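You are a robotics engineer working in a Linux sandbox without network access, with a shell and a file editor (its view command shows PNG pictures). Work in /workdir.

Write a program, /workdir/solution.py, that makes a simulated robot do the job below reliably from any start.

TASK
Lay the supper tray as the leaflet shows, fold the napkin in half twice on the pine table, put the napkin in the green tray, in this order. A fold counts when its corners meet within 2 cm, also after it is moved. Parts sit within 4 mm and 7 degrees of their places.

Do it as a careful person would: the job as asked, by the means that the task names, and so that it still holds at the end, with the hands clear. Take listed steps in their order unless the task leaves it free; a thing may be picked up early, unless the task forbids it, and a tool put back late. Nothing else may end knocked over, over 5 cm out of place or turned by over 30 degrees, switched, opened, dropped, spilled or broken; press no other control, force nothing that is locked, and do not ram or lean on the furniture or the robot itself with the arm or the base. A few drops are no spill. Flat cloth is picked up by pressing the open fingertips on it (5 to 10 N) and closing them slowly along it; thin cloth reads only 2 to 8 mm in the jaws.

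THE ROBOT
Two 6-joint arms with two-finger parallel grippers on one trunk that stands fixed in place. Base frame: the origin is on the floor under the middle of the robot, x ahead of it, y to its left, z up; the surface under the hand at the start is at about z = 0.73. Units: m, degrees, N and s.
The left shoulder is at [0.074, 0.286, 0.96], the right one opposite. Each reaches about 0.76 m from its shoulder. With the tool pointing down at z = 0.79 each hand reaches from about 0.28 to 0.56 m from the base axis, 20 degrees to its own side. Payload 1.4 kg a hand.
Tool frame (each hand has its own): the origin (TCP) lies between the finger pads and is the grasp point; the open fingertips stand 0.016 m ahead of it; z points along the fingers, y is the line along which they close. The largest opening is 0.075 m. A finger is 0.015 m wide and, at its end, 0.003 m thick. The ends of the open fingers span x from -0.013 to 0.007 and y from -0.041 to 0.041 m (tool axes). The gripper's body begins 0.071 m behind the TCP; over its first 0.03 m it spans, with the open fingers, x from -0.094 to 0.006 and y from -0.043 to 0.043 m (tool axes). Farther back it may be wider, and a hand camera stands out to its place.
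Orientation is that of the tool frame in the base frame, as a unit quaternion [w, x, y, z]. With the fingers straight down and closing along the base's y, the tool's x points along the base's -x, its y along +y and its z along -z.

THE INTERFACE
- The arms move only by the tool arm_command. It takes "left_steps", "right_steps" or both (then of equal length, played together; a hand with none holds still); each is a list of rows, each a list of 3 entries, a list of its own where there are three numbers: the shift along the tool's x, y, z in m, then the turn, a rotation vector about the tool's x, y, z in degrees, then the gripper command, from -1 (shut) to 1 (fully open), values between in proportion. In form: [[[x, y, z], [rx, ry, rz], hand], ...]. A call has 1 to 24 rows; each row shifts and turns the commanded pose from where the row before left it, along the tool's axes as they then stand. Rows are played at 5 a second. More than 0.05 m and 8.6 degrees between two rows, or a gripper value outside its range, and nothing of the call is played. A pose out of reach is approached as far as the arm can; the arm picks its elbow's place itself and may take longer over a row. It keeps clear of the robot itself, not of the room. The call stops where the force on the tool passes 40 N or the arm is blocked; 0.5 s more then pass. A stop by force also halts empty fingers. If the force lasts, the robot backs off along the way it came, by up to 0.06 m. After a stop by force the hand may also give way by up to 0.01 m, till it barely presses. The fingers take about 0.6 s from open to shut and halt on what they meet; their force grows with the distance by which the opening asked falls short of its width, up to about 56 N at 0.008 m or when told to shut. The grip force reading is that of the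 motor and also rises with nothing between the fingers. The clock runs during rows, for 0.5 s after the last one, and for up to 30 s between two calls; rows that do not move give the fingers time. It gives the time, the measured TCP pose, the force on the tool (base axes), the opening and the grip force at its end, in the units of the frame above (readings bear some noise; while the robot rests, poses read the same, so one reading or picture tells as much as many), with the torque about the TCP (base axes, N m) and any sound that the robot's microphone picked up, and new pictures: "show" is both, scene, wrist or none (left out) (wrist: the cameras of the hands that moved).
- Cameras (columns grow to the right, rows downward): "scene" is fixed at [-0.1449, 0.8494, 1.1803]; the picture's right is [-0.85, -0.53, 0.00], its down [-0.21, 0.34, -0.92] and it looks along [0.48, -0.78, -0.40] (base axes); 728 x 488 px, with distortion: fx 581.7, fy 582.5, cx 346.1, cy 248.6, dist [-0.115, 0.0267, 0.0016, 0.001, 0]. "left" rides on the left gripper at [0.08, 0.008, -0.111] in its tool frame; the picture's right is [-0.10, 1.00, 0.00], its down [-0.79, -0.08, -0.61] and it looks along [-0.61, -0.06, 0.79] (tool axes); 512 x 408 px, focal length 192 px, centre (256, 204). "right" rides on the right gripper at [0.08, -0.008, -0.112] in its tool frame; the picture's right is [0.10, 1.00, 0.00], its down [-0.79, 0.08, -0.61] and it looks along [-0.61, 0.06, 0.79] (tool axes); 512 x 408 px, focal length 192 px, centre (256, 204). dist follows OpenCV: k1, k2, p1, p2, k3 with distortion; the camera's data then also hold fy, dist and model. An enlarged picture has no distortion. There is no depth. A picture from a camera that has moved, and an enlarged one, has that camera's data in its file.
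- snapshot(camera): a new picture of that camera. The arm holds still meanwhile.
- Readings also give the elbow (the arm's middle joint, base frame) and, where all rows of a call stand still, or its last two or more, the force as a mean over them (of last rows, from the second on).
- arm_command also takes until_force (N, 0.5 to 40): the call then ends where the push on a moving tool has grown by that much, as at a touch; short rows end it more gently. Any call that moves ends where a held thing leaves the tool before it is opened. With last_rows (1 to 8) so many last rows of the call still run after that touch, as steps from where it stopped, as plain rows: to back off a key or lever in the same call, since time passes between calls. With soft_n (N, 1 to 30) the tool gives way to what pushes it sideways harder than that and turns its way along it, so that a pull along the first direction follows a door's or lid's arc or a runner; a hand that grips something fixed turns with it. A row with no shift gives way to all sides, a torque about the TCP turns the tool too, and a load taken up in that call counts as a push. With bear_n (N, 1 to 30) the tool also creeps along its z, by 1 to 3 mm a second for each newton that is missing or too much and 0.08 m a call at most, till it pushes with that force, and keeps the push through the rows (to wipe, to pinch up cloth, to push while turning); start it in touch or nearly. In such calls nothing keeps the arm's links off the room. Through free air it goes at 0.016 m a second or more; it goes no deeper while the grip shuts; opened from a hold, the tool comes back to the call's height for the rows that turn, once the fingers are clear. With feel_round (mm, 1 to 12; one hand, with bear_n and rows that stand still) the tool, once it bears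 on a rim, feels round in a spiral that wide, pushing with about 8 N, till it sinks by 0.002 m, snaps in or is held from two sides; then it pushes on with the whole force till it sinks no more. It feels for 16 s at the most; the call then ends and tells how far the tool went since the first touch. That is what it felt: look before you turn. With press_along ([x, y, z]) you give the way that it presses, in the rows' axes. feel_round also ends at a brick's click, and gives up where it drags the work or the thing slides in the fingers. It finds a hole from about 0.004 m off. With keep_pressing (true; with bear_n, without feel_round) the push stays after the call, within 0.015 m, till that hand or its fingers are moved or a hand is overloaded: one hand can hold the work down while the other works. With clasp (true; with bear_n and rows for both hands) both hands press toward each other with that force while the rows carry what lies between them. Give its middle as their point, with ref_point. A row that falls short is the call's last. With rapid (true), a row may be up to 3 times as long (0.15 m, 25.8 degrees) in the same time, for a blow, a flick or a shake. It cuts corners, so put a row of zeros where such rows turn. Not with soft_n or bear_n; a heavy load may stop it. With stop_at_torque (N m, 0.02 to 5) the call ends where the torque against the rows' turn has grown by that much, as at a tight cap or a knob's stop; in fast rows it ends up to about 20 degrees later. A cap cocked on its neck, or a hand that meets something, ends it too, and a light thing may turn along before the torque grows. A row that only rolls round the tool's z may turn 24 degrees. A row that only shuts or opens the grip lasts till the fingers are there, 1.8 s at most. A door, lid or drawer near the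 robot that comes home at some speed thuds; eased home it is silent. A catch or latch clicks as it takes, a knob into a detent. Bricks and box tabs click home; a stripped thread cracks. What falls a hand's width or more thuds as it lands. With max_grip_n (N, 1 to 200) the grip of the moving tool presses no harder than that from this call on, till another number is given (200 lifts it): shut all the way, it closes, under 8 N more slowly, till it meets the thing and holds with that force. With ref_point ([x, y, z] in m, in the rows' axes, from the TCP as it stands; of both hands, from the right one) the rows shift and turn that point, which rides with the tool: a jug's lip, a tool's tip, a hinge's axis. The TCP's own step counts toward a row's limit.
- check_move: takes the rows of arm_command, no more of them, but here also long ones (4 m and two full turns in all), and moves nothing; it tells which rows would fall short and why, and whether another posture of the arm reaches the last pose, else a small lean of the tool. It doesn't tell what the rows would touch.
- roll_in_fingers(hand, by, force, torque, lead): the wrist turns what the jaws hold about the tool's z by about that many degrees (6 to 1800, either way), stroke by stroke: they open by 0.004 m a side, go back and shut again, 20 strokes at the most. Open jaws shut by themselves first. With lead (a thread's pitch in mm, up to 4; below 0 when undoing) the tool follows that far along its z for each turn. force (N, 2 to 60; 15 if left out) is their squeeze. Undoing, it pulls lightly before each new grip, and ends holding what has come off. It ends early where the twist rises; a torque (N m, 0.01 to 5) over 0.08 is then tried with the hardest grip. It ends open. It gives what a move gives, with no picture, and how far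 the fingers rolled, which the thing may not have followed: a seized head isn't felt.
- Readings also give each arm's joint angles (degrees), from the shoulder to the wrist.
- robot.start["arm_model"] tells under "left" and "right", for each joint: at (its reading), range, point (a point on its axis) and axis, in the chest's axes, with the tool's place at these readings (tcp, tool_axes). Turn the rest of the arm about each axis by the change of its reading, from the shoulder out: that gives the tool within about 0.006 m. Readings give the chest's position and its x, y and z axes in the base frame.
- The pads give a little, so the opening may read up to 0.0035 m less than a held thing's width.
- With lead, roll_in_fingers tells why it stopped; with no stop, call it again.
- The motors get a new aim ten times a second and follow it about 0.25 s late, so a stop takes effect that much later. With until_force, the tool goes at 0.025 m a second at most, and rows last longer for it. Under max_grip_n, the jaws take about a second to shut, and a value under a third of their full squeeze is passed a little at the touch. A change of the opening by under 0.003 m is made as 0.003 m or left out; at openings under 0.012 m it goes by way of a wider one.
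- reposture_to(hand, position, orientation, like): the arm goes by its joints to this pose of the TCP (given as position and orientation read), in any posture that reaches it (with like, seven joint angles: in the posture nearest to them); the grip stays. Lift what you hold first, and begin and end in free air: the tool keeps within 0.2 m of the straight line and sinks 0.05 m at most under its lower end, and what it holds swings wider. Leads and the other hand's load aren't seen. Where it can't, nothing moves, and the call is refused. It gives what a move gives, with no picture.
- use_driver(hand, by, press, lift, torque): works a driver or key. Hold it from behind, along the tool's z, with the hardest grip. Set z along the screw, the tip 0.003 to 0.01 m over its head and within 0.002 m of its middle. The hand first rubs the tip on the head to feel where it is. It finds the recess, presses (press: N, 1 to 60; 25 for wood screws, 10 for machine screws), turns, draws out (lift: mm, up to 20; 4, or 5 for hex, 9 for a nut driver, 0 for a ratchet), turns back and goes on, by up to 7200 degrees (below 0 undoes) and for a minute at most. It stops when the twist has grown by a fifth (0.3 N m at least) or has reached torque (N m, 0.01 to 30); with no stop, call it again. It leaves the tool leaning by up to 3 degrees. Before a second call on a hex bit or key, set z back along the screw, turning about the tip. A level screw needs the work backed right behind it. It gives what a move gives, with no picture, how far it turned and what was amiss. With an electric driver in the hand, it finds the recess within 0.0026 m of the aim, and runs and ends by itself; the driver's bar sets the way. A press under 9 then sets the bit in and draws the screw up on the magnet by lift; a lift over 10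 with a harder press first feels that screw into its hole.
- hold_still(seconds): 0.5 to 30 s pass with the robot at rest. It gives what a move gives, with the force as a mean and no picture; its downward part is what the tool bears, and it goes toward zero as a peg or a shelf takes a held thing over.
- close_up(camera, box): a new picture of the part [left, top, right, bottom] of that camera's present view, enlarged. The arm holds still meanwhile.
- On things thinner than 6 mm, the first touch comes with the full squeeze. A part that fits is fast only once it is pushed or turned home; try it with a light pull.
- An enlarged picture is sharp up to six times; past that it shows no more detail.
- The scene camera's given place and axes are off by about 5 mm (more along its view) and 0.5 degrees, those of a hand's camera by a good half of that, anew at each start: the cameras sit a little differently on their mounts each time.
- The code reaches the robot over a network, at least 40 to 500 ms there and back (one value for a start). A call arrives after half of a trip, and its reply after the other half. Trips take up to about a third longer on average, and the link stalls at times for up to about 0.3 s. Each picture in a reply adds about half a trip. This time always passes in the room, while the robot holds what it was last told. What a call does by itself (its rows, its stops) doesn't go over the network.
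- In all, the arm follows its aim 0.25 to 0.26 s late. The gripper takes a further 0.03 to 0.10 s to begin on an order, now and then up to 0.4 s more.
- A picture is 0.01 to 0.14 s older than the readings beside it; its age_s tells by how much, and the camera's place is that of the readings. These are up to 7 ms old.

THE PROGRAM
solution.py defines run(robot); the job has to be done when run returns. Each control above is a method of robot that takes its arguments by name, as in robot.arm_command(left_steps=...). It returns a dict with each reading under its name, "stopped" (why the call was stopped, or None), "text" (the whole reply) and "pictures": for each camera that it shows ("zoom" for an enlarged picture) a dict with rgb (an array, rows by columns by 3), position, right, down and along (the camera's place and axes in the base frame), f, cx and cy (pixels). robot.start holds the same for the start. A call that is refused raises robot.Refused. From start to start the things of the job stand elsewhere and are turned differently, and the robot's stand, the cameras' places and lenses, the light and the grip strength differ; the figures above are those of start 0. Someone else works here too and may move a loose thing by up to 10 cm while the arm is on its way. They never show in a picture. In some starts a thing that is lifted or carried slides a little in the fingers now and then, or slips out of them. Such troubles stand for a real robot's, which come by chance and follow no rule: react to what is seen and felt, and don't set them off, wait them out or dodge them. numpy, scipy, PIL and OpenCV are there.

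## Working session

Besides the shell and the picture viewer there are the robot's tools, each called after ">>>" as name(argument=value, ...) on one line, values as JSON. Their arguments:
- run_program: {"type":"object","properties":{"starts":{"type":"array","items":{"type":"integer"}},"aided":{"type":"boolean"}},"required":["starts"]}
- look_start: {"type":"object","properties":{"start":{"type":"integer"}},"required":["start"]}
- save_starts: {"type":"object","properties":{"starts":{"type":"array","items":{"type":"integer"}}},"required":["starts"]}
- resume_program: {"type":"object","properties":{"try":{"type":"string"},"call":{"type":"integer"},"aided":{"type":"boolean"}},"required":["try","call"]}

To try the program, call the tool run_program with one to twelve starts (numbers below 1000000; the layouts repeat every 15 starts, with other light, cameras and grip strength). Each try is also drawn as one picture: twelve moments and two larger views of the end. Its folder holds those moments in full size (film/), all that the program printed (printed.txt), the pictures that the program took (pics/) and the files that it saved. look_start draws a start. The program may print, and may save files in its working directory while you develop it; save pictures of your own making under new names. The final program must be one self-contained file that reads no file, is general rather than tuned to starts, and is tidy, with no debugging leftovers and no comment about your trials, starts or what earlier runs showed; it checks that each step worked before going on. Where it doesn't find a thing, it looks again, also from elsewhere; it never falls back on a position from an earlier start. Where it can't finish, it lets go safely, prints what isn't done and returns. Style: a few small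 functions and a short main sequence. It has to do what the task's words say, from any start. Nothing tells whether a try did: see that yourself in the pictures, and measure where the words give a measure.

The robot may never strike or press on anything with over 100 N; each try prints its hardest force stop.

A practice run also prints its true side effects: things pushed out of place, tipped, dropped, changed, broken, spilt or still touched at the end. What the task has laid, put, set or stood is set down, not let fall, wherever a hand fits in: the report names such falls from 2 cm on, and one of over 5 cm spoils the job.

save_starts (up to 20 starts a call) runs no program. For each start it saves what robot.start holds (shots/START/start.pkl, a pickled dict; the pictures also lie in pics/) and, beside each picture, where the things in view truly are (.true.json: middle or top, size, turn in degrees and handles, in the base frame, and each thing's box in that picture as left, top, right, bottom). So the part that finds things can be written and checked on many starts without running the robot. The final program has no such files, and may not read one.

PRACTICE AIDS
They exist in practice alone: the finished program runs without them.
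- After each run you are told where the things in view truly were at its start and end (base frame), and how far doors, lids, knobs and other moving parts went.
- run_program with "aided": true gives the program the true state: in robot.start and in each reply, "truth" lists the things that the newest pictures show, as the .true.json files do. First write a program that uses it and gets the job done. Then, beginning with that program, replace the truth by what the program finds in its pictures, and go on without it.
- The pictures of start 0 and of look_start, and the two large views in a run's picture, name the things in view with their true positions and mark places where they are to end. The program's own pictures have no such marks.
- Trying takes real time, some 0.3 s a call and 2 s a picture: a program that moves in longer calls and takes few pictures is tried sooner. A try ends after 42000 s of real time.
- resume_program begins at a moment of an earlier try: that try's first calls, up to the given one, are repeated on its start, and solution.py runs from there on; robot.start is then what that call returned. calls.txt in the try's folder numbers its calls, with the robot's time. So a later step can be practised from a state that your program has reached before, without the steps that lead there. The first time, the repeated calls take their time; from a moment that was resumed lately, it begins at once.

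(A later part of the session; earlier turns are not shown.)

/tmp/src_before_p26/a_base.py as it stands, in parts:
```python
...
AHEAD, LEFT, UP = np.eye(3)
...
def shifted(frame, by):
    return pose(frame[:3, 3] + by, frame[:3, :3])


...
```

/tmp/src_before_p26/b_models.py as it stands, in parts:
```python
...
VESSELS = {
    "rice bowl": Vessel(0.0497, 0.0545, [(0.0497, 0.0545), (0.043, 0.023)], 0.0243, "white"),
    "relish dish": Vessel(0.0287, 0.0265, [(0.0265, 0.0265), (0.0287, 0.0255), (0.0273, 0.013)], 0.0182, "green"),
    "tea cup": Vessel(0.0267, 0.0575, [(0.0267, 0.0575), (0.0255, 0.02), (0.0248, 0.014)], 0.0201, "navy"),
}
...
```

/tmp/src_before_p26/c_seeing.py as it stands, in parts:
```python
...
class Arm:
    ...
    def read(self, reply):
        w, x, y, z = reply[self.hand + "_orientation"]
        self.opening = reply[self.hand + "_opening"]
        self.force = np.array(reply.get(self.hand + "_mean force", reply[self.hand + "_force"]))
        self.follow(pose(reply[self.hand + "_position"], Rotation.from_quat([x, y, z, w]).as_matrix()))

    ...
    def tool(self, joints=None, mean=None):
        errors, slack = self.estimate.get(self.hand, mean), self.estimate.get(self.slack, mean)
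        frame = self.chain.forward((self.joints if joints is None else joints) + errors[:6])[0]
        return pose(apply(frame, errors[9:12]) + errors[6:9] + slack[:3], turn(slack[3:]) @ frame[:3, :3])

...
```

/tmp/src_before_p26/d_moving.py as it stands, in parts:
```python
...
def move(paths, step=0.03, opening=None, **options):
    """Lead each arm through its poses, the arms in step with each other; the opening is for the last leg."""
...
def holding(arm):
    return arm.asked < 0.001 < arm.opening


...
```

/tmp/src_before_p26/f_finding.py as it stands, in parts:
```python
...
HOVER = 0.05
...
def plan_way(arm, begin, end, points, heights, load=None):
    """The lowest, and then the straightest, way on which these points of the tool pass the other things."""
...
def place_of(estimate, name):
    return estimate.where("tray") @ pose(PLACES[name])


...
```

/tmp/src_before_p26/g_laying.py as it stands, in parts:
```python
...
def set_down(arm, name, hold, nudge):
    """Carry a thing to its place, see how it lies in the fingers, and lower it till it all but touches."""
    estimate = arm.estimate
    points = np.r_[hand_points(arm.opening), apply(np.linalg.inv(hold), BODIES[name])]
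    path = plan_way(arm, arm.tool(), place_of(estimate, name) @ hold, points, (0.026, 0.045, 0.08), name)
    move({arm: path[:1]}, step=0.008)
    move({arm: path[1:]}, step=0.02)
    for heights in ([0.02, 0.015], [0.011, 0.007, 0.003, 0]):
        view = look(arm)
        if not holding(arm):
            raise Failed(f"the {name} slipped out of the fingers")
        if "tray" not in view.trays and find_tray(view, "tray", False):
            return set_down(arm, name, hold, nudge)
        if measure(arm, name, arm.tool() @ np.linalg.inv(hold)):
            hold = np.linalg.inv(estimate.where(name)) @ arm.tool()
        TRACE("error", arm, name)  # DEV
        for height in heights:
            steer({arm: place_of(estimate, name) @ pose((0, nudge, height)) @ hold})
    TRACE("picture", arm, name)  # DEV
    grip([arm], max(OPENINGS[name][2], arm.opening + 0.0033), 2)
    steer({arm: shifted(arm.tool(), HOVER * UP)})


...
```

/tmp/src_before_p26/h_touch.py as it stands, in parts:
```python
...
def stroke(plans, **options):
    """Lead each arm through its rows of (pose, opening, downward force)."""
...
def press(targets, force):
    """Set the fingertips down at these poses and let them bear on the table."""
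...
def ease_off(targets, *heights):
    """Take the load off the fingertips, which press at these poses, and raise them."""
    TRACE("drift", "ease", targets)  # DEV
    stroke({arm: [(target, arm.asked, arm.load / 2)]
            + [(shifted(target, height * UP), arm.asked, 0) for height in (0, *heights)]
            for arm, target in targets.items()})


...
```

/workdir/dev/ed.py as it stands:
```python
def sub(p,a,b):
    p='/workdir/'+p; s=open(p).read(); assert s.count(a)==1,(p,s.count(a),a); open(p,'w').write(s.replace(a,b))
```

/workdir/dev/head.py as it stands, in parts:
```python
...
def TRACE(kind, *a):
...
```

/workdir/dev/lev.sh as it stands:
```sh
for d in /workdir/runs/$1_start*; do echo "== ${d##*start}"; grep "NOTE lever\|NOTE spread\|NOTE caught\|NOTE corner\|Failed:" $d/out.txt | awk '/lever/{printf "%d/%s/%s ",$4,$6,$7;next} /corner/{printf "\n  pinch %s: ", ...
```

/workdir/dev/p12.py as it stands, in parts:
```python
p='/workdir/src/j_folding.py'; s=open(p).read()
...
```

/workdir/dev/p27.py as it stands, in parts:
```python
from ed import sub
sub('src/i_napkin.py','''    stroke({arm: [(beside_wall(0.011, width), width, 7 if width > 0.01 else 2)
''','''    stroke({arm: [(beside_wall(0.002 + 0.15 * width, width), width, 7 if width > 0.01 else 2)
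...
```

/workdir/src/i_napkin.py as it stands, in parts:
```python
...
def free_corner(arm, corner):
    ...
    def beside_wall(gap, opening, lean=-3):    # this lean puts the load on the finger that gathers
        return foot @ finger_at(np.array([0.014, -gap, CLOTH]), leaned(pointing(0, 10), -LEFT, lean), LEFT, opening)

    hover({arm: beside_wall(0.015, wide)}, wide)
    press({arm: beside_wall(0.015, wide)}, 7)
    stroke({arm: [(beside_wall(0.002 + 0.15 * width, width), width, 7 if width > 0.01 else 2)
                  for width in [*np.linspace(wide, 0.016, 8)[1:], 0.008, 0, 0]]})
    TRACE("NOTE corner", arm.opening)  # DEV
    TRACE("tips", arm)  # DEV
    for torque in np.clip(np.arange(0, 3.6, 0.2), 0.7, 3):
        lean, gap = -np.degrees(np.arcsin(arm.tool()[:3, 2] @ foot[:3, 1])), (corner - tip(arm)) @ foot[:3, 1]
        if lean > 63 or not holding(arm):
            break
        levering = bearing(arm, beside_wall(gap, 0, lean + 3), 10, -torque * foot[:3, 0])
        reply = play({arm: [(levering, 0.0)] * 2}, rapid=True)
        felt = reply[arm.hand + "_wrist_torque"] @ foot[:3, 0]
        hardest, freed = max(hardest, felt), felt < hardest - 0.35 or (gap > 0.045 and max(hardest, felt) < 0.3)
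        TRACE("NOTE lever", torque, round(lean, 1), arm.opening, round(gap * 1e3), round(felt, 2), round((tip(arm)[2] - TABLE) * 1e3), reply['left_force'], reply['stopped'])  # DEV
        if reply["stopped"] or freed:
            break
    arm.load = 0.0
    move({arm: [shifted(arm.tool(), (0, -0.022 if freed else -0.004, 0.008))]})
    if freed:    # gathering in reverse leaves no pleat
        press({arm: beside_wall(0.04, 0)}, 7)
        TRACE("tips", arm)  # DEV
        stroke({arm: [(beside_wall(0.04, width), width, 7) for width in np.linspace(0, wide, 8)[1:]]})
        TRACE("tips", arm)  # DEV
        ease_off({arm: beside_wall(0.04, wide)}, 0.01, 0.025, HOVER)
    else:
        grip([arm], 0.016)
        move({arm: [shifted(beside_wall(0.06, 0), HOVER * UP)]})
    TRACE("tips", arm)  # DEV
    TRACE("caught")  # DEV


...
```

>>> run_program(starts=[499,529,544,574,589,604], aided=true)

```text
start 499: the program ran to its end; ended at 216 s after 152 calls; force stops 0; side effects: none; picture: runs/114_start499/film.png
truly, at the start (base frame, m): rice bowl middle [0.593, -0.245, 0.757], turned -170.0 degrees; relish dish middle [0.555, -0.375, 0.743], turned 107.0 degrees; tea cup middle [0.656, -0.368, 0.759], turned 129.0 degrees; long chopstick middle [0.318, -0.061, 0.747], turned 112.0 degrees; long chopstick middle [0.354, -0.047, 0.747], turned 112.0 degrees; napkin middle [0.572, -0.002, 0.731], its own corners [[0.726, -0.18, 0.731], [0.748, 0.142, 0.731], [0.426, 0.169, 0.735], [0.405, -0.153, 0.731]], 100% lying open; pine table top [0.648, -0.06, 0.73], turned 90.0 degrees; basket top [0.424, 0.273, 0.735], turned -80.0 degrees; chopstick stand middle [0.336, -0.054, 0.736], turned -68.0 degrees; supper tray middle [0.383, -0.335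, 0.742], turned -90.0 degrees; green tray middle [0.424, 0.273, 0.745], turned -80.0 degrees
truly, at the end (base frame, m): rice bowl middle [0.406, -0.256, 0.762], turned -167.0 degrees; relish dish middle [0.415, -0.354, 0.748], turned 108.0 degrees; tea cup middle [0.415, -0.43, 0.764], turned 114.0 degrees; long chopstick middle [0.318, -0.061, 0.747], turned 112.0 degrees; long chopstick middle [0.354, -0.047, 0.747], turned 112.0 degrees; napkin middle [0.549, -0.001, 0.731], its own corners [[0.731, -0.15, 0.731], [0.694, 0.17, 0.731], [0.378, 0.136, 0.736], [0.412, -0.173, 0.731]], 100% lying open; pine table top [0.648, -0.06, 0.73], turned 90.0 degrees; basket top [0.425, 0.273, 0.735], turned -80.0 degrees; chopstick stand middle [0.336, -0.054, 0.736], turned -68.0 degrees; green tray middle [0.425, 0.273, 0.745], turned -80.0 degrees; supper tray middle [0.383, -0.335, 0.742], turned -90.0 degrees

start 529: the program ran to its end; ended at 166 s after 169 calls; force stops 0; side effects: none; picture: runs/114_start529/film.png
truly, at the start (base frame, m): rice bowl middle [0.593, -0.245, 0.757], turned -170.0 degrees; relish dish middle [0.555, -0.375, 0.743], turned 107.0 degrees; tea cup middle [0.656, -0.368, 0.759], turned 129.0 degrees; long chopstick middle [0.318, -0.061, 0.747], turned 112.0 degrees; long chopstick middle [0.354, -0.047, 0.747], turned 112.0 degrees; napkin middle [0.572, -0.002, 0.731], its own corners [[0.726, -0.18, 0.731], [0.748, 0.142, 0.731], [0.426, 0.169, 0.735], [0.405, -0.153, 0.731]], 100% lying open; pine table top [0.648, -0.06, 0.73], turned 90.0 degrees; basket top [0.424, 0.273, 0.735], turned -80.0 degrees; chopstick stand middle [0.336, -0.054, 0.736], turned -68.0 degrees; supper tray middle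 [0.383, -0.335, 0.742], turned -90.0 degrees; green tray middle [0.424, 0.273, 0.745], turned -80.0 degrees
truly, at the end (base frame, m): rice bowl middle [0.406, -0.258, 0.762], turned -166.0 degrees; relish dish middle [0.413, -0.353, 0.748], turned 107.0 degrees; tea cup middle [0.435, -0.446, 0.767], turned 82.0 degrees; long chopstick middle [0.318, -0.061, 0.747], turned 112.0 degrees; long chopstick middle [0.354, -0.047, 0.747], turned 112.0 degrees; napkin middle [0.572, -0.002, 0.731], its own corners [[0.726, -0.18, 0.731], [0.748, 0.142, 0.731], [0.426, 0.169, 0.735], [0.405, -0.153, 0.731]], 100% lying open; pine table top [0.648, -0.06, 0.73], turned 90.0 degrees; basket top [0.424, 0.273, 0.735], turned -80.0 degrees; supper tray middle [0.382, -0.335, 0.742], turned -90.0 degrees; green tray middle [0.424, 0.273, 0.745], turned -80.0 degrees; chopstick stand middle [0.336, -0.054, 0.736], turned -68.0 degrees

start 544: the program ran to its end; ended at 268 s after 182 calls; force stops 0; side effects: none; picture: runs/114_start544/film.png
truly, at the start (base frame, m): rice bowl middle [0.593, -0.245, 0.757], turned -170.0 degrees; relish dish middle [0.555, -0.375, 0.743], turned 107.0 degrees; tea cup middle [0.656, -0.368, 0.759], turned 129.0 degrees; long chopstick middle [0.318, -0.061, 0.747], turned 112.0 degrees; long chopstick middle [0.354, -0.047, 0.747], turned 112.0 degrees; napkin middle [0.572, -0.002, 0.731], its own corners [[0.726, -0.18, 0.731], [0.748, 0.142, 0.731], [0.426, 0.169, 0.735], [0.405, -0.153, 0.731]], 100% lying open; pine table top [0.648, -0.06, 0.73], turned 90.0 degrees; basket top [0.424, 0.273, 0.735], turned -80.0 degrees; chopstick stand middle [0.336, -0.054, 0.736], turned -68.0 degrees; supper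 tray middle [0.383, -0.335, 0.742], turned -90.0 degrees; green tray middle [0.424, 0.273, 0.745], turned -80.0 degrees
truly, at the end (base frame, m): rice bowl middle [0.406, -0.257, 0.762], turned -167.0 degrees; relish dish middle [0.415, -0.353, 0.748], turned 107.0 degrees; tea cup middle [0.413, -0.431, 0.764], turned 115.0 degrees; long chopstick middle [0.318, -0.061, 0.747], turned 112.0 degrees; long chopstick middle [0.354, -0.047, 0.747], turned 112.0 degrees; napkin middle [0.558, -0.025, 0.731], its own corners [[0.734, -0.18, 0.731], [0.711, 0.142, 0.732], [0.399, 0.119, 0.737], [0.415, -0.195, 0.731]], 100% lying open; pine table top [0.648, -0.06, 0.73], turned 90.0 degrees; basket top [0.43, 0.255, 0.735], turned -78.0 degrees; chopstick stand middle [0.336, -0.054, 0.736], turned -68.0 degrees; supper tray middle [0.383, -0.335, 0.742], turned -90.0 degrees; green tray middle [0.43, 0.255, 0.745], turned -78.0 degrees

start 574: the program ran to its end; ended at 209 s after 159 calls; force stops 0; side effects: none; picture: runs/114_start574/film.png
truly, at the start (base frame, m): rice bowl middle [0.593, -0.245, 0.757], turned -170.0 degrees; relish dish middle [0.555, -0.375, 0.743], turned 107.0 degrees; tea cup middle [0.656, -0.368, 0.759], turned 129.0 degrees; long chopstick middle [0.318, -0.061, 0.747], turned 112.0 degrees; long chopstick middle [0.354, -0.047, 0.747], turned 112.0 degrees; napkin middle [0.572, -0.002, 0.731], its own corners [[0.726, -0.18, 0.731], [0.748, 0.142, 0.731], [0.426, 0.169, 0.735], [0.405, -0.153, 0.731]], 100% lying open; pine table top [0.648, -0.06, 0.73], turned 90.0 degrees; basket top [0.424, 0.273, 0.735], turned -80.0 degrees; chopstick stand middle [0.336, -0.054, 0.736], turned -68.0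 degrees; supper tray middle [0.383, -0.335, 0.742], turned -90.0 degrees; green tray middle [0.424, 0.273, 0.745], turned -80.0 degrees
truly, at the end (base frame, m): rice bowl middle [0.406, -0.257, 0.762], turned -168.0 degrees; relish dish middle [0.415, -0.353, 0.748], turned 108.0 degrees; tea cup middle [0.412, -0.429, 0.764], turned 115.0 degrees; long chopstick middle [0.318, -0.061, 0.747], turned 112.0 degrees; long chopstick middle [0.354, -0.047, 0.747], turned 112.0 degrees; napkin middle [0.542, 0.0, 0.731], its own corners [[0.726, -0.139, 0.731], [0.678, 0.167, 0.731], [0.389, 0.139, 0.731], [0.419, -0.173, 0.731]], 94% lying open; pine table top [0.648, -0.06, 0.73], turned 90.0 degrees; basket top [0.426, 0.271, 0.735], turned -80.0 degrees; chopstick stand middle [0.336, -0.054, 0.736], turned -68.0 degrees; supper tray middle [0.383, -0.335, 0.742], turned -90.0 degrees; green tray middle [0.426, 0.271, 0.745], turned -80.0 degrees

start 589: the program ran to its end; ended at 236 s after 152 calls; force stops 0; side effects: none; picture: runs/114_start589/film.png
truly, at the start (base frame, m): rice bowl middle [0.593, -0.245, 0.757], turned -170.0 degrees; relish dish middle [0.555, -0.375, 0.743], turned 107.0 degrees; tea cup middle [0.656, -0.368, 0.759], turned 129.0 degrees; long chopstick middle [0.318, -0.061, 0.747], turned 112.0 degrees; long chopstick middle [0.354, -0.047, 0.747], turned 112.0 degrees; napkin middle [0.572, -0.002, 0.731], its own corners [[0.726, -0.18, 0.731], [0.748, 0.142, 0.731], [0.426, 0.169, 0.735], [0.405, -0.153, 0.731]], 100% lying open; pine table top [0.648, -0.06, 0.73], turned 90.0 degrees; basket top [0.424, 0.273, 0.735], turned -80.0 degrees; supper tray middle [0.383, -0.335, 0.742], turned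 -90.0 degrees; chopstick stand middle [0.336, -0.054, 0.736], turned -68.0 degrees; green tray middle [0.424, 0.273, 0.745], turned -80.0 degrees
truly, at the end (base frame, m): rice bowl middle [0.405, -0.257, 0.762], turned -169.0 degrees; relish dish middle [0.412, -0.353, 0.748], turned 105.0 degrees; tea cup middle [0.412, -0.429, 0.764], turned 100.0 degrees; long chopstick middle [0.318, -0.061, 0.747], turned 112.0 degrees; long chopstick middle [0.354, -0.047, 0.747], turned 112.0 degrees; napkin middle [0.549, -0.003, 0.731], its own corners [[0.729, -0.15, 0.731], [0.695, 0.17, 0.731], [0.383, 0.133, 0.742], [0.414, -0.176, 0.731]], 100% lying open; pine table top [0.648, -0.06, 0.73], turned 90.0 degrees; basket top [0.425, 0.271, 0.735], turned -80.0 degrees; chopstick stand middle [0.336, -0.054, 0.736], turned -68.0 degrees; green tray middle [0.425, 0.271, 0.745], turned -80.0 degrees; supper tray middle [0.383, -0.335, 0.742], turned -90.0 degrees

start 604: the program ran to its end; ended at 230 s after 152 calls; force stops 0; side effects: none; picture: runs/114_start604/film.png
truly, at the start (base frame, m): rice bowl middle [0.593, -0.245, 0.757], turned -170.0 degrees; relish dish middle [0.555, -0.375, 0.743], turned 107.0 degrees; tea cup middle [0.656, -0.368, 0.759], turned 129.0 degrees; long chopstick middle [0.318, -0.061, 0.747], turned 112.0 degrees; long chopstick middle [0.354, -0.047, 0.747], turned 112.0 degrees; napkin middle [0.572, -0.002, 0.731], its own corners [[0.726, -0.18, 0.731], [0.748, 0.142, 0.731], [0.426, 0.169, 0.735], [0.405, -0.153, 0.731]], 100% lying open; pine table top [0.648, -0.06, 0.73], turned 90.0 degrees; basket top [0.424, 0.273, 0.735], turned -80.0 degrees; chopstick stand middle [0.336, -0.054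, 0.736], turned -68.0 degrees; supper tray middle [0.383, -0.335, 0.742], turned -90.0 degrees; green tray middle [0.424, 0.273, 0.745], turned -80.0 degrees
truly, at the end (base frame, m): rice bowl middle [0.404, -0.258, 0.762], turned -168.0 degrees; relish dish middle [0.412, -0.352, 0.748], turned 108.0 degrees; tea cup middle [0.412, -0.429, 0.764], turned 115.0 degrees; long chopstick middle [0.318, -0.061, 0.747], turned 112.0 degrees; long chopstick middle [0.354, -0.047, 0.747], turned 112.0 degrees; napkin middle [0.554, -0.008, 0.731], its own corners [[0.733, -0.16, 0.731], [0.698, 0.161, 0.731], [0.414, 0.135, 0.747], [0.415, -0.171, 0.731]], 98% lying open; pine table top [0.648, -0.06, 0.73], turned 90.0 degrees; basket top [0.427, 0.269, 0.735], turned -79.0 degrees; chopstick stand middle [0.336, -0.054, 0.736], turned -68.0 degrees; supper tray middle [0.383, -0.335, 0.742], turned -90.0 degrees; green tray middle [0.427, 0.269, 0.745], turned -79.0 degrees
```

```bash
bash /workdir/dev/lev.sh 114
```

```text
== 499
 |g 17s0   |g 16s13  caught
  pinch 0.0018: 0/21/0.1 5/26/0.12 8/26/0.12 12/26/0.1 16/26/0.1 20/26/0.09 24/29/0.16 29/32/0.36 34/37/0.52 40/39/0.74 45/41/0.82 51/42/0.33 
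     NOTE caught [ -46. -135.    8.] [0.425, 0.273, 0.745] -80.0 0
 |g 97s55   |g 25s65   |g 2s3  
== 529
<run_path>.Failed: the tea cup was not found

== 544
 |g 17s1   |g 14s17  caught
  pinch 0.0059: 0/20/0.02 5/26/0.11 8/27/0.06 14/32/0.08 17/33/0.04 21/33/0.09 25/33/0.06 29/33/0.33 34/37/0.5 38/38/0.73 43/40/0.76 49/41/0.64 55/41/0.86 
     NOTE caught [ -15. -105.    5.] [0.428, 0.262, 0.745] -79.0 0
 |g 160s0   |g 63s25  caught
  pinch 0.0018: 0/21/0.13 3/26/0.16 7/27/0.16 10/28/0.13 13/28/0.17 16/28/0.16 20/29/0.12 25/32/0.26 29/36/0.39 34/40/0.41 39/44/0.52 45/45/0.76 51/47/0.32 
     NOTE caught [ -42. -117.    8.] [0.43, 0.255, 0.745] -78.0 0
 |g 166s0   |g 27s30   |g 1s9  
== 574
 |g 17s2   |g 18s17  caught
  pinch 0.0018: 0/17/0.1 4/21/0.14 8/22/0.14 11/21/0.14 14/21/0.14 18/22/0.19 23/25/0.23 27/29/0.32 33/33/0.35 38/36/0.59 44/38/0.88 50/39/0.77 57/40/0.37 
     NOTE caught [ -25. -127.   15.] [0.426, 0.271, 0.745] -80.0 0
 |g 71s67   |g 10s39   |g 5s22   |g 4s22  
== 589
 |g 16s0   |g 16s13  caught
  pinch 0.0018: 0/17/0.12 4/22/0.18 7/23/0.15 11/23/0.16 15/23/0.19 19/24/0.18 23/27/0.13 28/32/0.18 33/34/0.4 38/36/0.69 44/38/0.91 49/39/0.22 
     NOTE caught [ -35. -129.   16.] [0.425, 0.271, 0.745] -80.0 0
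 |g 70s47   |g 3s22   |g 2s5  
== 604
 |g 16s0   |g 17s14  caught
  pinch 0.0017: 0/18/0.11 4/23/0.14 7/23/0.17 10/23/0.15 13/23/0.17 17/23/0.17 21/25/0.13 26/29/0.25 31/32/0.28 36/37/0.45 42/40/0.82 48/41/0.27 
     NOTE caught [ -37. -124.   18.] [0.427, 0.269, 0.745] -79.0 0
 |g 122s0   |g 19s14   |g 3s16  
```

```bash
cd /workdir; sed -n '/plan tea cup/,$p' runs/114_start529/out.txt | cut -c1-200 | head -70
```

```text
   plan tea cup 2.15 tilt 30 spins -15 -30
   way 0 0.5 0.0 0.012
#79 t=92.1   r13 [ 0.652 -0.37   0.839] F[3.4, -0.5, -0.4] o=75.0 g=0
#80 snapshot {'camera': 'right'}
#81 close_up {'camera': 'right', 'box': [200, 61, 314, 185]}
   fit r tea cup 76 76 76 0.09 arm [-0.3 -0.  -1.4] [ 0.   0.1 -0. ] at [ 0.6585 -0.3681  0.7302] [-0.1 -0.2  0. ]
#82 t=93.6   r3 [ 0.659 -0.37   0.823] F[-3.2, -0.7, 0.4] o=75.0 g=0
   steer [-0.5 -1.   2.6]
#83 close_up {'camera': 'right', 'box': [197, 77, 317, 201]}
   fit r tea cup 76 76 74 0.17 arm [ 0.1 -0.   0.3] [ 0.  0. -0.] at [ 0.6575 -0.3674  0.7301] [-0.1 -0.   0. ]
#84 t=95.2   r4 [ 0.661 -0.367  0.807] F[0.5, -0.2, -0.1] o=75.0 g=0
   steer [2.6 1.2 4.5]
#85 t=96.4   r3 [ 0.658 -0.37   0.789] F[-4.7, 0.6, 0.1] o=75.0 g=0
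   steer [-0.2 -1.1 -1.2]
#86 snapshot {'camera': 'right'}
   ERR tea cup est-true [ 2.6  0.3 -0.2] true-place [243.   61.   -4.7] tilt 0.1 0 yaw -0.6 129.0
#87 t=98.7 {'max_grip_n': 30}  r4 [ 0.658 -0.368  0.786] F[-1.5, -0.2, 0.4] o=52.6 g=30
   way 0.026 0.5 0.0 0.012
#89 t=100.2   r4 [ 0.654 -0.367  0.801] F[-0.1, -0.4, -1.9] o=52.6 g=30
#90 t=103.6   r14 [ 0.418 -0.434  0.818] F[1.9, 0.8, -0.8] o=51.9 g=29
#91 snapshot {'camera': 'right'}
   fit r tray 95 86 82 0.26 arm [ 3.7  2.  -2.1] [ 0.1 -0.1  0. ] at [ 0.3815 -0.3375  0.73  ] [-0.   0.   0.5]
#92 close_up {'camera': 'right', 'box': [190, 118, 319, 238]}
   fit r tea cup 84 28 21 0.5 arm [ 0.3 -0.1 -0.1] [-0. -0.  0.] at [ 0.4207 -0.4256  0.7627] [ 1.4 -0.6  1.5]
   fit r tea cup 67 31 23 0.58 arm [-1.6  0.9  0.1] [ 0.   0.  -0.1] at [ 0.4265 -0.4297  0.7629] [ 0.5 -2.7  1.4]
   fit r tea cup 95 32 23 0.75 arm [ 0.2 -0.1  0.1] [ 0. -0.  0.] at [ 0.4206 -0.4251  0.7459] [ 0.8 -0.9  1.4]
   ERR tea cup est-true [-15.2   6.9  17.5] true-place [24.  -2.   8.3] tilt 1.6 47 yaw 0.9 111.0
#93 t=105.3   r2 [ 0.414 -0.441  0.817] F[0.2, 0.6, 0.9] o=51.9 g=29
   steer [ 4.6 -1.8  4. ]
#94 t=106.3   r2 [ 0.414 -0.442  0.815] F[-1.1, 1.9, 8.7] o=51.9 g=29
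   steer [ 3.9 -2.8  7.7]
#95 snapshot {'camera': 'right'}
   fit r tray 71 69 65 0.11 arm [0.8 0.3 0.7] [ 0.  -0.  -0.1] at [ 0.3814 -0.3375  0.73  ] [-0.   0.   0.5]
#96 close_up {'camera': 'right', 'box': [190, 118, 319, 238]}
   fit r tea cup 83 29 20 0.5 arm [ 0.4 -0.1 -0.1] [-0. -0.  0.] at [ 0.4165 -0.434   0.7617] [-0.7 -0.5  0.3]
   fit r tea cup 69 31 24 0.54 arm [-1.5  0.9  0.1] [ 0.   0.  -0.1] at [ 0.4223 -0.4382  0.7615] [-1.4 -2.4  0.2]
   fit r tea cup 94 36 24 0.57 arm [ 0.3 -0.   0.1] [ 0. -0.  0.] at [ 0.4163 -0.4341  0.7441] [-1.2 -1.   0.2]
   ERR tea cup est-true [-16.3   8.1  16.8] true-place [ 21.  -11.    7.3] tilt 1.3 49 yaw -0.2 110.0
#97 t=108.0   r3 [ 0.417 -0.444  0.812] F[-0.9, 0.1, 5.4] o=51.9 g=29
   steer [ 7.6 -4.4  8.7]
#98 t=109.2   r3 [ 0.416 -0.444  0.81 ] F[-3.4, 1.8, 12.6] o=51.9 g=28
   steer [ 6.8 -4.2 10.9]
#99 t=110.4   r3 [ 0.414 -0.441  0.806] F[-5.6, 2.9, 19.1] o=51.9 g=28
   steer [ 4.3 -1.8 10.7]
#100 t=111.6   r3 [ 0.402 -0.433  0.78 ] F[-1.8, 0.6, 15.9] o=51.9 g=28
   steer [-7.6  6.  -9.9]
#101 snapshot {'camera': 'right'}
   ERR tea cup est-true [-10.3   2.1  20.8] true-place [15.  -5.   3.3] tilt 1.3 101 yaw -0.2 40.0
#102 t=113.0   r2 [ 0.405 -0.433  0.784] F[0.2, 0.1, -0.3] o=51.9 g=29
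#103 t=115.2   r8 [ 0.374 -0.424  0.8  ] F[-0.4, 0.1, 0.4] o=66.0 g=0
   steer [-31.8   8.3 -33.6]
#104 snapshot {'camera': 'right'}
   fit r tray 84 82 74 0.38 arm [-2.4  0.2  0.4] [ 0.1 -0.1  0.2] at [ 0.3815 -0.3375  0.73  ] [-0.   0.   0.5]
#105 close_up {'camera': 'right', 'box': [208, 151, 306, 241]}
   fit r tea cup 75 25 13 0.64 arm [ 0.1 -0.   0. ] [-0. -0.  0.] at [ 0.4092 -0.4301  0.7339] [-0.9  4.7  0.5]
   fit r tea cup 73 25 19 0.48 arm [ 0.1 -0.   0. ] [-0. -0.  0.] at [ 0.4087 -0.4294  0.7338] [-0.9 -0.1  0.5]
   way 0 0.5 0.0 0.012
#107 t=117.5   r6 [ 0.414 -0.368  0.935] F[-0.9, 0.3, -1.2] o=75.0 g=0
#108 snapshot {'camera': 'right'}
   fit r tray 87 87 87 0.1 arm [ 0.4 -0.8 -0.5] [-0.1 -0.1  0. ] at [ 0.3815 -0.3375  0.73  ] [-0.   0.   0.5]
   spot tea cup 0.58 0.37 [ 0.414 -0.436]
#109 close_up {'camera': 'right', 'box': [168, 86, 238, 162]}
   fit r tea cup 76 34 23 0.66 arm [ 0.1 -0.  -0. ] [ 0. -0.  0.] at [ 0.4107 -0.4356  0.7305] [-0.6  2.1  0. ]
   fit r tea cup 76 35 23 0.75 arm [ 0. -0. -0.] [ 0. -0.  0.] at [ 0.4127 -0.4355  0.7301] [-0.4  0.5  0. ]
   way 0 0.5 0.0 0.012
#111 t=119.7   r5 [ 0.521 -0.327  0.938] F[-4.5, 0.4, -0.7] o=75.0 g=0
#112 snapshot {'camera': 'right'}
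   fit r tray 36 33 33 0.1 arm [-1.   0.2 -0.1] [-0.   0.1  0.1] at [ 0.3815 -0.3375  0.73  ] [-0.   0.   0.5]
   spot tea cup 0.33 0.37 [ 0.44  -0.442]
   way 0 0.5 0.0 0.012
```

View /workdir/runs/114_start529/film.png

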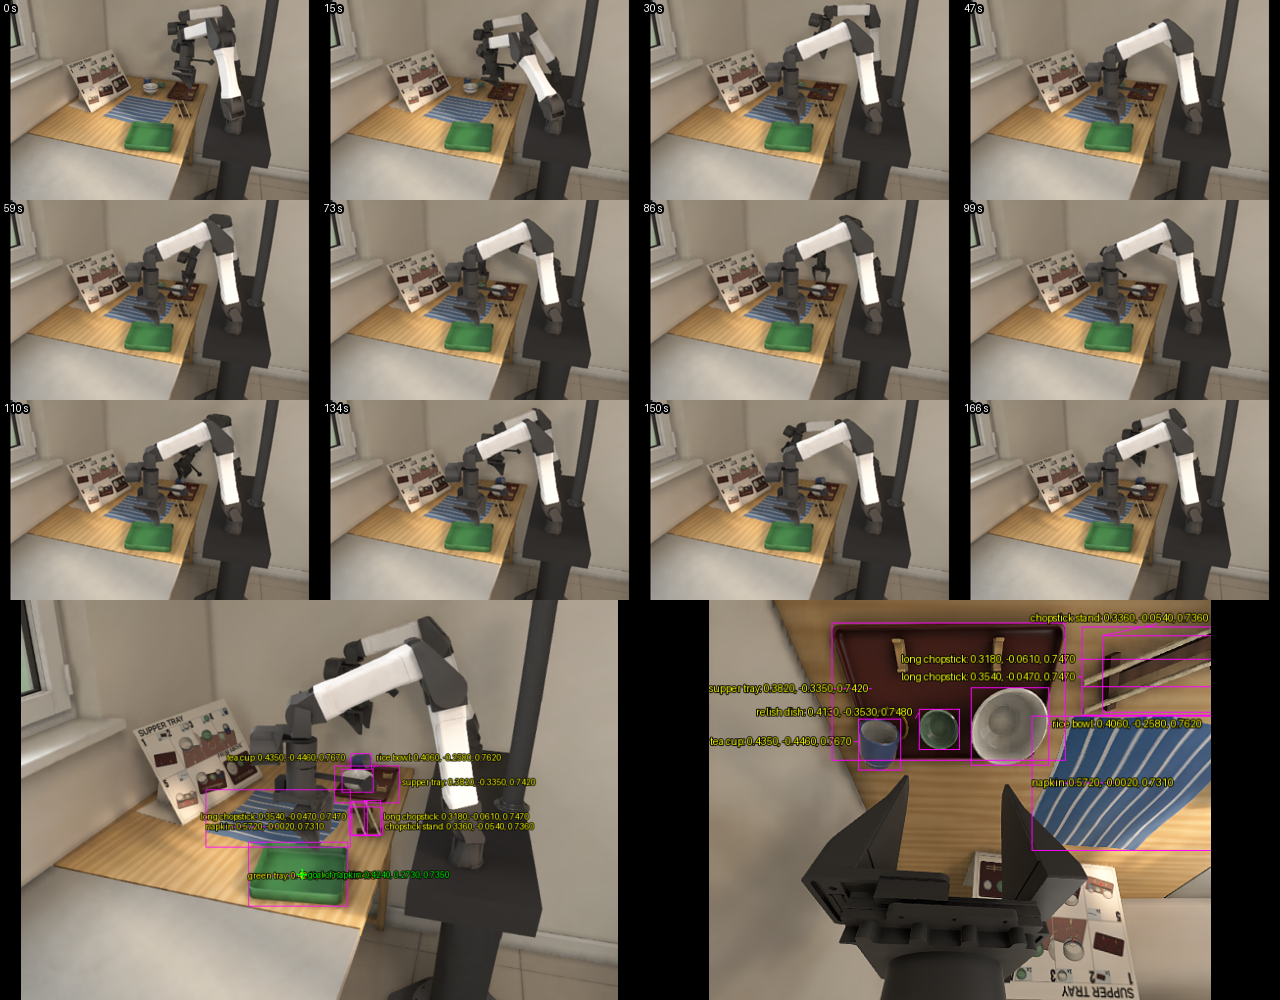

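```bash
cd /workdir; sed -n 1,50p src/d_moving.py; grep -n "def plan_way" -A34 src/f_finding.py src/e_survey.py src/g_laying.py | cut -d- -f2- | cut -c1-150; grep -n "VESSELS =\|BOXES =\|TRAYS =\|OPENINGS =\|^CLEAR\|^HOVER\|PLACES =" -A4 src/*.py | cut -c1-170; grep -n "^def measure" -A42 src/c_seeing.py src/f_finding.py | cut -d- -f3- | cut -c1-150; sed -n 120,140p src/g_laying.py
```

```text
# ---------------------------------------------------------------- moving

PLAY = np.radians(0.45)    # how far a joint at rest may lag behind its command


def row(begin, end, opening):
    step = np.linalg.inv(begin) @ end
    return [step[:3, 3].tolist(), np.degrees(turn_of(step[:3, :3])).tolist(),
            float(np.clip(2 * opening / WIDE - 1, -1, 1))]


def allowed(arm, path, opening):
    """Whether the arm can pass through these poses, with a little to spare toward the robot's body."""
    if min(map(arm.room, path)) < 1:
        return False
    readings = [arm.aim] + [arm.reading_for(shifted(target, (-0.005, 0, 0))) for target in path]
    steps = [row(a, b, opening) for a, b in zip(readings, readings[1:])]
    return "fall short" not in arm.robot.check_move(**{arm.hand + "_steps": steps})["text"]


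def play(rows, show="none", **options):
    """Send each arm's rows of (reading, opening); the reply to the last call."""
    count = max(map(len, rows.values()))
    for first in range(0, count, 24):
        steps, before = {}, {arm: (arm.aim, arm.asked) for arm in rows}
        for arm, own in rows.items():
            for reading, arm.asked in own[first:first + 24]:
                reading = arm.drawn_in(reading)
                steps.setdefault(arm.hand + "_steps", []).append(row(arm.aim, reading, arm.asked))
                arm.aim = reading
        try:
            reply = arm.robot.arm_command(**steps, show=show if first + 24 >= count else "none", **options)
        except arm.robot.Refused as refusal:
            for arm in rows:
                arm.aim, arm.asked = before[arm]
            raise Failed(f"a move was refused: {refusal}") from None
        reply["stopped"] = reply["stopped"] or next((key for key in reply if "out of reach" in key), None)
        for arm in rows:
            arm.read(reply)
            jacobian = arm.chain.forward(arm.joints)[1]
            lag = np.clip(np.linalg.pinv(jacobian) @ difference(arm.reading, arm.aim), -PLAY, PLAY)
            if reply["stopped"]:
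                arm.aim, arm.load = arm.reading, 0.0
            elif not arm.load:
                arm.aim = advanced(arm.reading, jacobian @ lag)
        if reply["stopped"]:
            break
    return reply


src/f_finding.py:33:def plan_way(arm, begin, end, points, heights, load=None):
34-    """The lowest, and then the straightest, way on which these points of the tool pass the other things."""
35-    def gap(frame):
36-        return clearance(arm.estimate, apply(frame, points), load)
37-
38-    way = (end - begin)[:3, 3]
39-    halfway = arm.tool((arm.joints_for(begin)[0] + arm.joints_for(end)[0]) / 2)[:3, :3]
40-    asides = sorted(np.arange(-6, 7) * 0.02, key=abs)
41-    usable = functools.cache(lambda up: allowed(arm, [shifted(frame, up * UP) for frame in (begin, end)], arm.opening))
42-    for height, aside, share in itertools.product(heights, asides, (0.5, 0.25, 0.75)):
43-        if aside and not usable(height):
44-            continue
45-        bend = pose(begin[:3, 3] + share * way + aside * unit(np.cross(UP, way)), halfway)
46-        if load:
47-            bend[:3, :3] = advanced(begin, share * difference(begin, end))[:3, :3]
48-        path = [shifted(frame, height * UP) for frame in (begin, bend, end)]
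49-        needed = min(0.012, gap(path[0]) - 0.002, gap(path[2]) - 0.002)
50-        if all(gap(advanced(a, part * difference(a, b))) > needed for a, b in zip(path, path[1:])
51-               for part in np.linspace(0, 1, 9)) and allowed(arm, path, arm.opening):
52-            TRACE("way", height, share, round(aside, 2), round(needed, 3))  # DEV
53-            return path
54-    raise Failed("there is no free way for the hand")
55-
56-
57-def travel(arm, target, opening):
58-    """Take the empty hand up, across and down to a pose."""
59-    begin, end = (shifted(frame, max(0, CLEAR - frame[2, 3]) * UP) for frame in (arm.tool(), target))
60-    if arm.room(begin) < 3:
61-        begin = arm.nearer(begin, 0.025)
62-    path = plan_way(arm, begin, end, hand_points(max(opening, arm.opening)), (0, -0.02, -0.035))
63-    move({arm: path + [target] * (not np.allclose(path[-1], target))}, opening=opening)
64-
65-
66-def overlook(arm, point, distance=0.32):
67-    """A pose from which the hand's camera has the point in the middle of its free view."""
src/b_models.py:74:BOXES = {
src/b_models.py-75-    "tray": Box(TRAY_HALF, 0.012, 0),
src/b_models.py-76-    "green tray": Box((GREEN_HALF, GREEN_HALF), GREEN_RIM, 0),
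src/b_models.py-77-    "stand": Box((0.032, 0.095), 0.02, 0),
src/b_models.py-78-    "leaflet": Box((0.09, 0.21), 0.27, 0.7),
--
src/b_models.py:83:VESSELS = {
src/b_models.py-84-    "rice bowl": Vessel(0.0497, 0.0545, [(0.0497, 0.0545), (0.043, 0.023)], 0.0243, "white"),
src/b_models.py-85-    "relish dish": Vessel(0.0287, 0.0265, [(0.0265, 0.0265), (0.0287, 0.0255), (0.0273, 0.013)], 0.0182, "green"),
src/b_models.py-86-    "tea cup": Vessel(0.0267, 0.0575, [(0.0267, 0.0575), (0.0255, 0.02), (0.0248, 0.014)], 0.0201, "navy"),
src/b_models.py-87-}
--
src/b_models.py:92:PLACES = {
src/b_models.py-93-    "rice bowl": (0.0225, 0.078, TRAY_FLOOR),
src/b_models.py-94-    "relish dish": (0.030, -0.018, TRAY_FLOOR),
src/b_models.py-95-    "tea cup": (0.030, -0.094, TRAY_FLOOR),
src/b_models.py-96-    "first chopstick": (-0.061, 0, REST_TOP + STICK_THICK / 2),
--
src/b_models.py:100:OPENINGS = {"rice bowl": (0.03, 0.005, 0.02), "relish dish": (WIDE, 0.057, 0.068),
src/b_models.py-101-            "tea cup": (WIDE, 0.053, 0.066), **dict.fromkeys(STICKS, (0.018, 0.006, 0.0095))}
src/b_models.py-102-
src/b_models.py-103-STICK_PLAN = rectangle(0.003, STICK_HALF) * [(0.8, 1), (0.8, 1), (1.17, 1), (1.17, 1)]
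src/b_models.py-104-# A chopstick's outline, and that of its top alone for when its sides are in the shade. The third edge is the thick end.
--
src/e_survey.py:11:TRAYS = {"tray": ("red", TRAY_HALF, 0.008), "green tray": ("green", (GREEN_HALF, GREEN_HALF), 0.02)}
src/e_survey.py-12-
src/e_survey.py-13-
src/e_survey.py-14-def lookout(x, y, z, *angles):
src/e_survey.py-15-    return pose((x, y, z), pointing(*angles))
--
src/f_finding.py:3:HOVER = 0.05
src/f_finding.py:4:CLEAR = TABLE + 0.11    # a hand at this height passes over all that stands on the table
src/f_finding.py-5-
src/f_finding.py-6-
src/f_finding.py-7-@functools.cache
src/f_finding.py-8-def hand_points(opening):
src/f_finding.py:147:def measure(arm, name, frame, least=0.77):
    """Find a thing close to where it is expected, in an enlarged picture; in the fingers it may have slid down."""
    estimate = arm.estimate
    view = glance(arm, np.concatenate([apply(frame, BODIES[name] + margin) for margin in circle(0.018, 4)]))
    sideways = holding(arm) or view.camera()[2, 3] < apply(frame, BODIES[name])[:, 2].max() + 0.025
    outlines = STICK_OUTLINES if name in STICKS else [side_edges(name) if sideways else EDGES[name]]
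    if holding(arm):
        sigma, guesses = HELD, [(0.004, 0), (0.008, 0), (0.008, -0.01 * UP)]
    elif name in STICKS:
        sigma, guesses = LYING, [(0.006, along * frame[:3, 1]) for along in (0, 0.008, -0.008, 0.016)]
    else:
        on_tray = box_gaps(estimate, frame[None, :3, 3], ["tray"])[0] < 0.02
        sigma, guesses = PERCHED if on_tray else STANDING, [(0.008, 0), (0.004, 0)]
    for (reach, offset), edges in itertools.product(guesses, outlines):
        estimate.put(name, shifted(frame, offset), sigma)
        if name in VESSELS and fit(view, name, reach, least, edges=edges):
            return True
        if (name in STICKS and fit(view, name, reach, 0.75, edges=edges + 4 * edges[2:3])
                and fit(view, name, 0.002, edges=4 * edges[2:3])):
            return True
    estimate.put(name, frame, sigma)
    return False


def find(view, name):
    """Search the whole view for a piece of tableware; chopsticks side by side on their rests hide each other."""
    arm = view.arm
    frames = [spot_vessel(view, name)] if name in VESSELS else [spot_stick(view, name), place_of(arm.estimate, name)]
    return any(measure(arm, name, frame) for frame in frames if frame is not None)


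def search(arm, names):
    """Look where the things were seen last, and then from elsewhere, till they are found."""
    estimate, missing = arm.estimate, list(names)
    tray = estimate.where("tray")
    points = [estimate.get(name)[:3] - 0.04 * LEFT * (name not in VESSELS)
              for name in names + ["stand"] * (names[0] in STICKS) if name in estimate.slots]
    for x, y, _ in points + list(apply(tray, SEARCHED if names[0] in VESSELS else SEARCHED[2:])):
        travel(arm, overlook(arm, np.array([max(x, 0.28), max(y, tray[1, 3] - 0.03), TABLE])), WIDE)
        view = look(arm)
        missing = [name for name in missing if not find(view, name)]
        if not missing:
            return
    """Put a thing on its place, aiming to the left by the nudge, and try again till it is seen to sit there."""
    estimate = arm.estimate
    for tries in range(7):
        if not seen:
            search(arm, [name])
        if in_place(estimate, name, min(0.003 + 0.0003 * tries, 0.004)):
            return
        beside = name in STICKS and np.linalg.norm(offset_of(estimate, name)[:3, 3]) < 0.04
        opening = OPENINGS[name][2 if beside else 0]
        try:
            grip([arm], opening, 2)    # how near the hand may come to the robot's body depends on it
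            take, put = plan_grip(arm, name, opening)
            set_down(arm, name, put @ np.linalg.inv(take) @ pick_up(arm, name, take, opening), nudge)
            look(arm)
            seen = measure(arm, name, place_of(estimate, name))
        except Failed as trouble:
            print(f"Trying the {name} again: {trouble}")
            let_go(arm)
            seen = False
    raise Failed(f"the {name} is not in its place")
```

```bash
cd /workdir; cat > dev/t130.py <<'E'
import glob,re,collections
n=collections.Counter()
for f in sorted(glob.glob('/workdir/runs/*/out.txt')):
    run=f.split('/')[-2]
    if int(run[:3])<22: continue
    L=open(f,errors='ignore').read().splitlines(); armed=False
    for i,l in enumerate(L):
        if re.match(r'\s+way 0\.0(26|45|8) ',l): armed=True
        if 'slipped' in l and 'Trying' in l: print(run,l[:80]); armed=False
        m=re.match(r'\s+ERR (.*) est-true \[(.*)\] true-place \[(.*)\] tilt (\S+) (\S+)',l)
        if m and armed:
            armed=False; name=m[1]; e=list(map(float,m[2].split())); p=list(map(float,m[3].split())); n[name]+=1
            t=m[5]
            if p[2]<17 or (t!='None' and float(t)>7 and 'stick' not in name) : print(run,name,e,p,t)
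print(n)
E
python3 dev/t130.py | tail -60
```

```text
027_start30 relish dish [-0.3, 1.0, 0.8] [-0.0, -2.0, 26.8] 12
027_start35 rice bowl [1.3, -5.0, 11.4] [-1.5, 5.0, 14.8] 2
027_start35 relish dish [0.0, -0.8, -2.1] [-2.0, -1.0, 32.8] 14
027_start35 relish dish [-0.2, -1.0, -2.8] [3.0, -0.0, 26.8] 16
027_start39 relish dish [0.5, 0.8, -0.2] [-1.0, -1.0, 25.8] 10
029_start117 rice bowl [-0.6, 0.3, -0.4] [-1.5, 1.0, 14.8] 3
030_start106 first chopstick [-16.3, 1.8, 24.9] [15.0, 0.0, 0.0] 0
030_start106 first chopstick [-17.3, 1.4, 25.2] [15.0, 0.0, 0.0] 0
030_start106 first chopstick [-17.1, 0.3, 24.6] [15.0, 0.0, 0.0] 0
030_start115 rice bowl [-0.2, -0.2, 0.2] [-2.5, -2.0, 11.8] 2
030_start115 tea cup [2.3, -0.9, -1.8] [2.0, 1.0, 12.3] 1
035_start172 rice bowl [-0.5, 0.2, 0.6] [146.5, 27.0, -5.2] 0
035_start172 tea cup [-7.5, 6.4, 15.3] [13.0, -7.0, 11.3] 17
038_start201 Trying the first chopstick again: the first chopstick slipped out of the fingers
038_start201 Trying the first chopstick again: the first chopstick slipped out of the fingers
038_start205 rice bowl [-0.0, -0.2, -1.8] [1.5, -2.0, 21.8] 9
079_start310 tea cup [0.0, -0.4, -0.6] [7.0, 4.0, 13.3] 5
089_start340 tea cup [0.2, 0.8, 0.7] [9.0, 4.0, 12.3] 7
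098_start350 tea cup [-4.6, 5.0, 16.0] [9.0, -4.0, 7.3] 19
099_start381 relish dish [-0.1, -3.9, 0.3] [359.0, -15.0, -5.2] 0
099_start385 rice bowl [1.5, -5.4, 5.0] [-7.5, 9.0, 17.8] 9
105_start437 tea cup [-0.3, 0.3, 0.1] [-1.0, 3.0, 10.3] 0
113_start589 tea cup [2.7, -1.8, -0.1] [191.0, 53.0, -4.7] 0
114_start529 tea cup [-15.2, 6.9, 17.5] [24.0, -2.0, 8.3] 47
Counter({'rice bowl': 249, 'relish dish': 225, 'tea cup': 224, 'first chopstick': 206, 'second chopstick': 190})
```

```bash
cd /workdir/dev; cat > p28.py <<'E'
from ed import sub
sub('src/g_laying.py','''    path = plan_way(arm, arm.tool(), place_of(estimate, name) @ hold, points, (0.026, 0.045, 0.08), name)
''','''    # A vessel rises on its way, so that it clears the tray's rim even if it hangs low in the fingers.
    end = shifted(place_of(estimate, name) @ hold, 0.012 * (name in VESSELS) * UP)
    path = plan_way(arm, arm.tool(), end, points, (0.026, 0.045, 0.08), name)
''')
sub('src/f_finding.py','''[(0.004, 0), (0.008, 0), (0.008, -0.01 * UP)]''','''[(0.004, 0), (0.008, 0), (0.008, -0.01 * UP), (0.008, -0.018 * UP)]''')
sub('src/i_napkin.py','''        if lean > 63 or not holding(arm):
''','''        if lean > 63 or not 0.001 < arm.opening < 0.004:
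''')
s=open('/workdir/src/i_napkin.py').read()
a=s.index('    arm.load = 0.0\n    move({arm: [shifted(arm.tool(), (0, -0.022'); b=s.index('    TRACE("caught")')
s=s[:a]+'''    arm.load, gap = 0.0, 0.04 if freed else 0.018
    move({arm: [shifted(arm.tool(), (0, -0.022 * freed, 0.008))]})
    press({arm: beside_wall(gap, 0)}, 7)
    TRACE("tips", arm)  # DEV
    # Gathering in reverse leaves no pleat.
    stroke({arm: [(beside_wall(gap, width), width, 7) for width in np.linspace(0, wide, 8)[1:]]})
    ease_off({arm: beside_wall(gap, wide)}, 0.01, 0.025, HOVER)
    TRACE("tips", arm)  # DEV
'''+s[b:]
open('/workdir/src/i_napkin.py','w').write(s)
E
python3 p28.py; sed -n '/^def free_corner/,/^def spread/p' ../src/i_napkin.py | grep -v DEV; cd ..; python3 dev/build.py
```

```text
def free_corner(arm, corner):
    """Free a corner that is caught in the green tray's wall: pinch it short, and lever the fingers against the rim."""
    foot, wide, hardest, freed = pose(corner, arm.estimate.where("green tray")[:3, :3]), 0.052, 0.0, False

    def beside_wall(gap, opening, lean=-3):    # this lean puts the load on the finger that gathers
        return foot @ finger_at(np.array([0.014, -gap, CLOTH]), leaned(pointing(0, 10), -LEFT, lean), LEFT, opening)

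    hover({arm: beside_wall(0.015, wide)}, wide)
    press({arm: beside_wall(0.015, wide)}, 7)
    stroke({arm: [(beside_wall(0.002 + 0.15 * width, width), width, 7 if width > 0.01 else 2)
                  for width in [*np.linspace(wide, 0.016, 8)[1:], 0.008, 0, 0]]})
    for torque in np.clip(np.arange(0, 3.6, 0.2), 0.7, 3):
        lean, gap = -np.degrees(np.arcsin(arm.tool()[:3, 2] @ foot[:3, 1])), (corner - tip(arm)) @ foot[:3, 1]
        if lean > 63 or not 0.001 < arm.opening < 0.004:
            break
        levering = bearing(arm, beside_wall(gap, 0, lean + 3), 10, -torque * foot[:3, 0])
        reply = play({arm: [(levering, 0.0)] * 2}, rapid=True)
        felt = reply[arm.hand + "_wrist_torque"] @ foot[:3, 0]
        hardest, freed = max(hardest, felt), felt < hardest - 0.35 or (gap > 0.045 and max(hardest, felt) < 0.3)
        if reply["stopped"] or freed:
            break
    arm.load, gap = 0.0, 0.04 if freed else 0.018
    move({arm: [shifted(arm.tool(), (0, -0.022 * freed, 0.008))]})
    press({arm: beside_wall(gap, 0)}, 7)
    # Gathering in reverse leaves no pleat.
    stroke({arm: [(beside_wall(gap, width), width, 7) for width in np.linspace(0, wide, 8)[1:]]})
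    ease_off({arm: beside_wall(gap, wide)}, 0.01, 0.025, HOVER)


def spread_napkin(arms, rucked=False):
2056 lines
```

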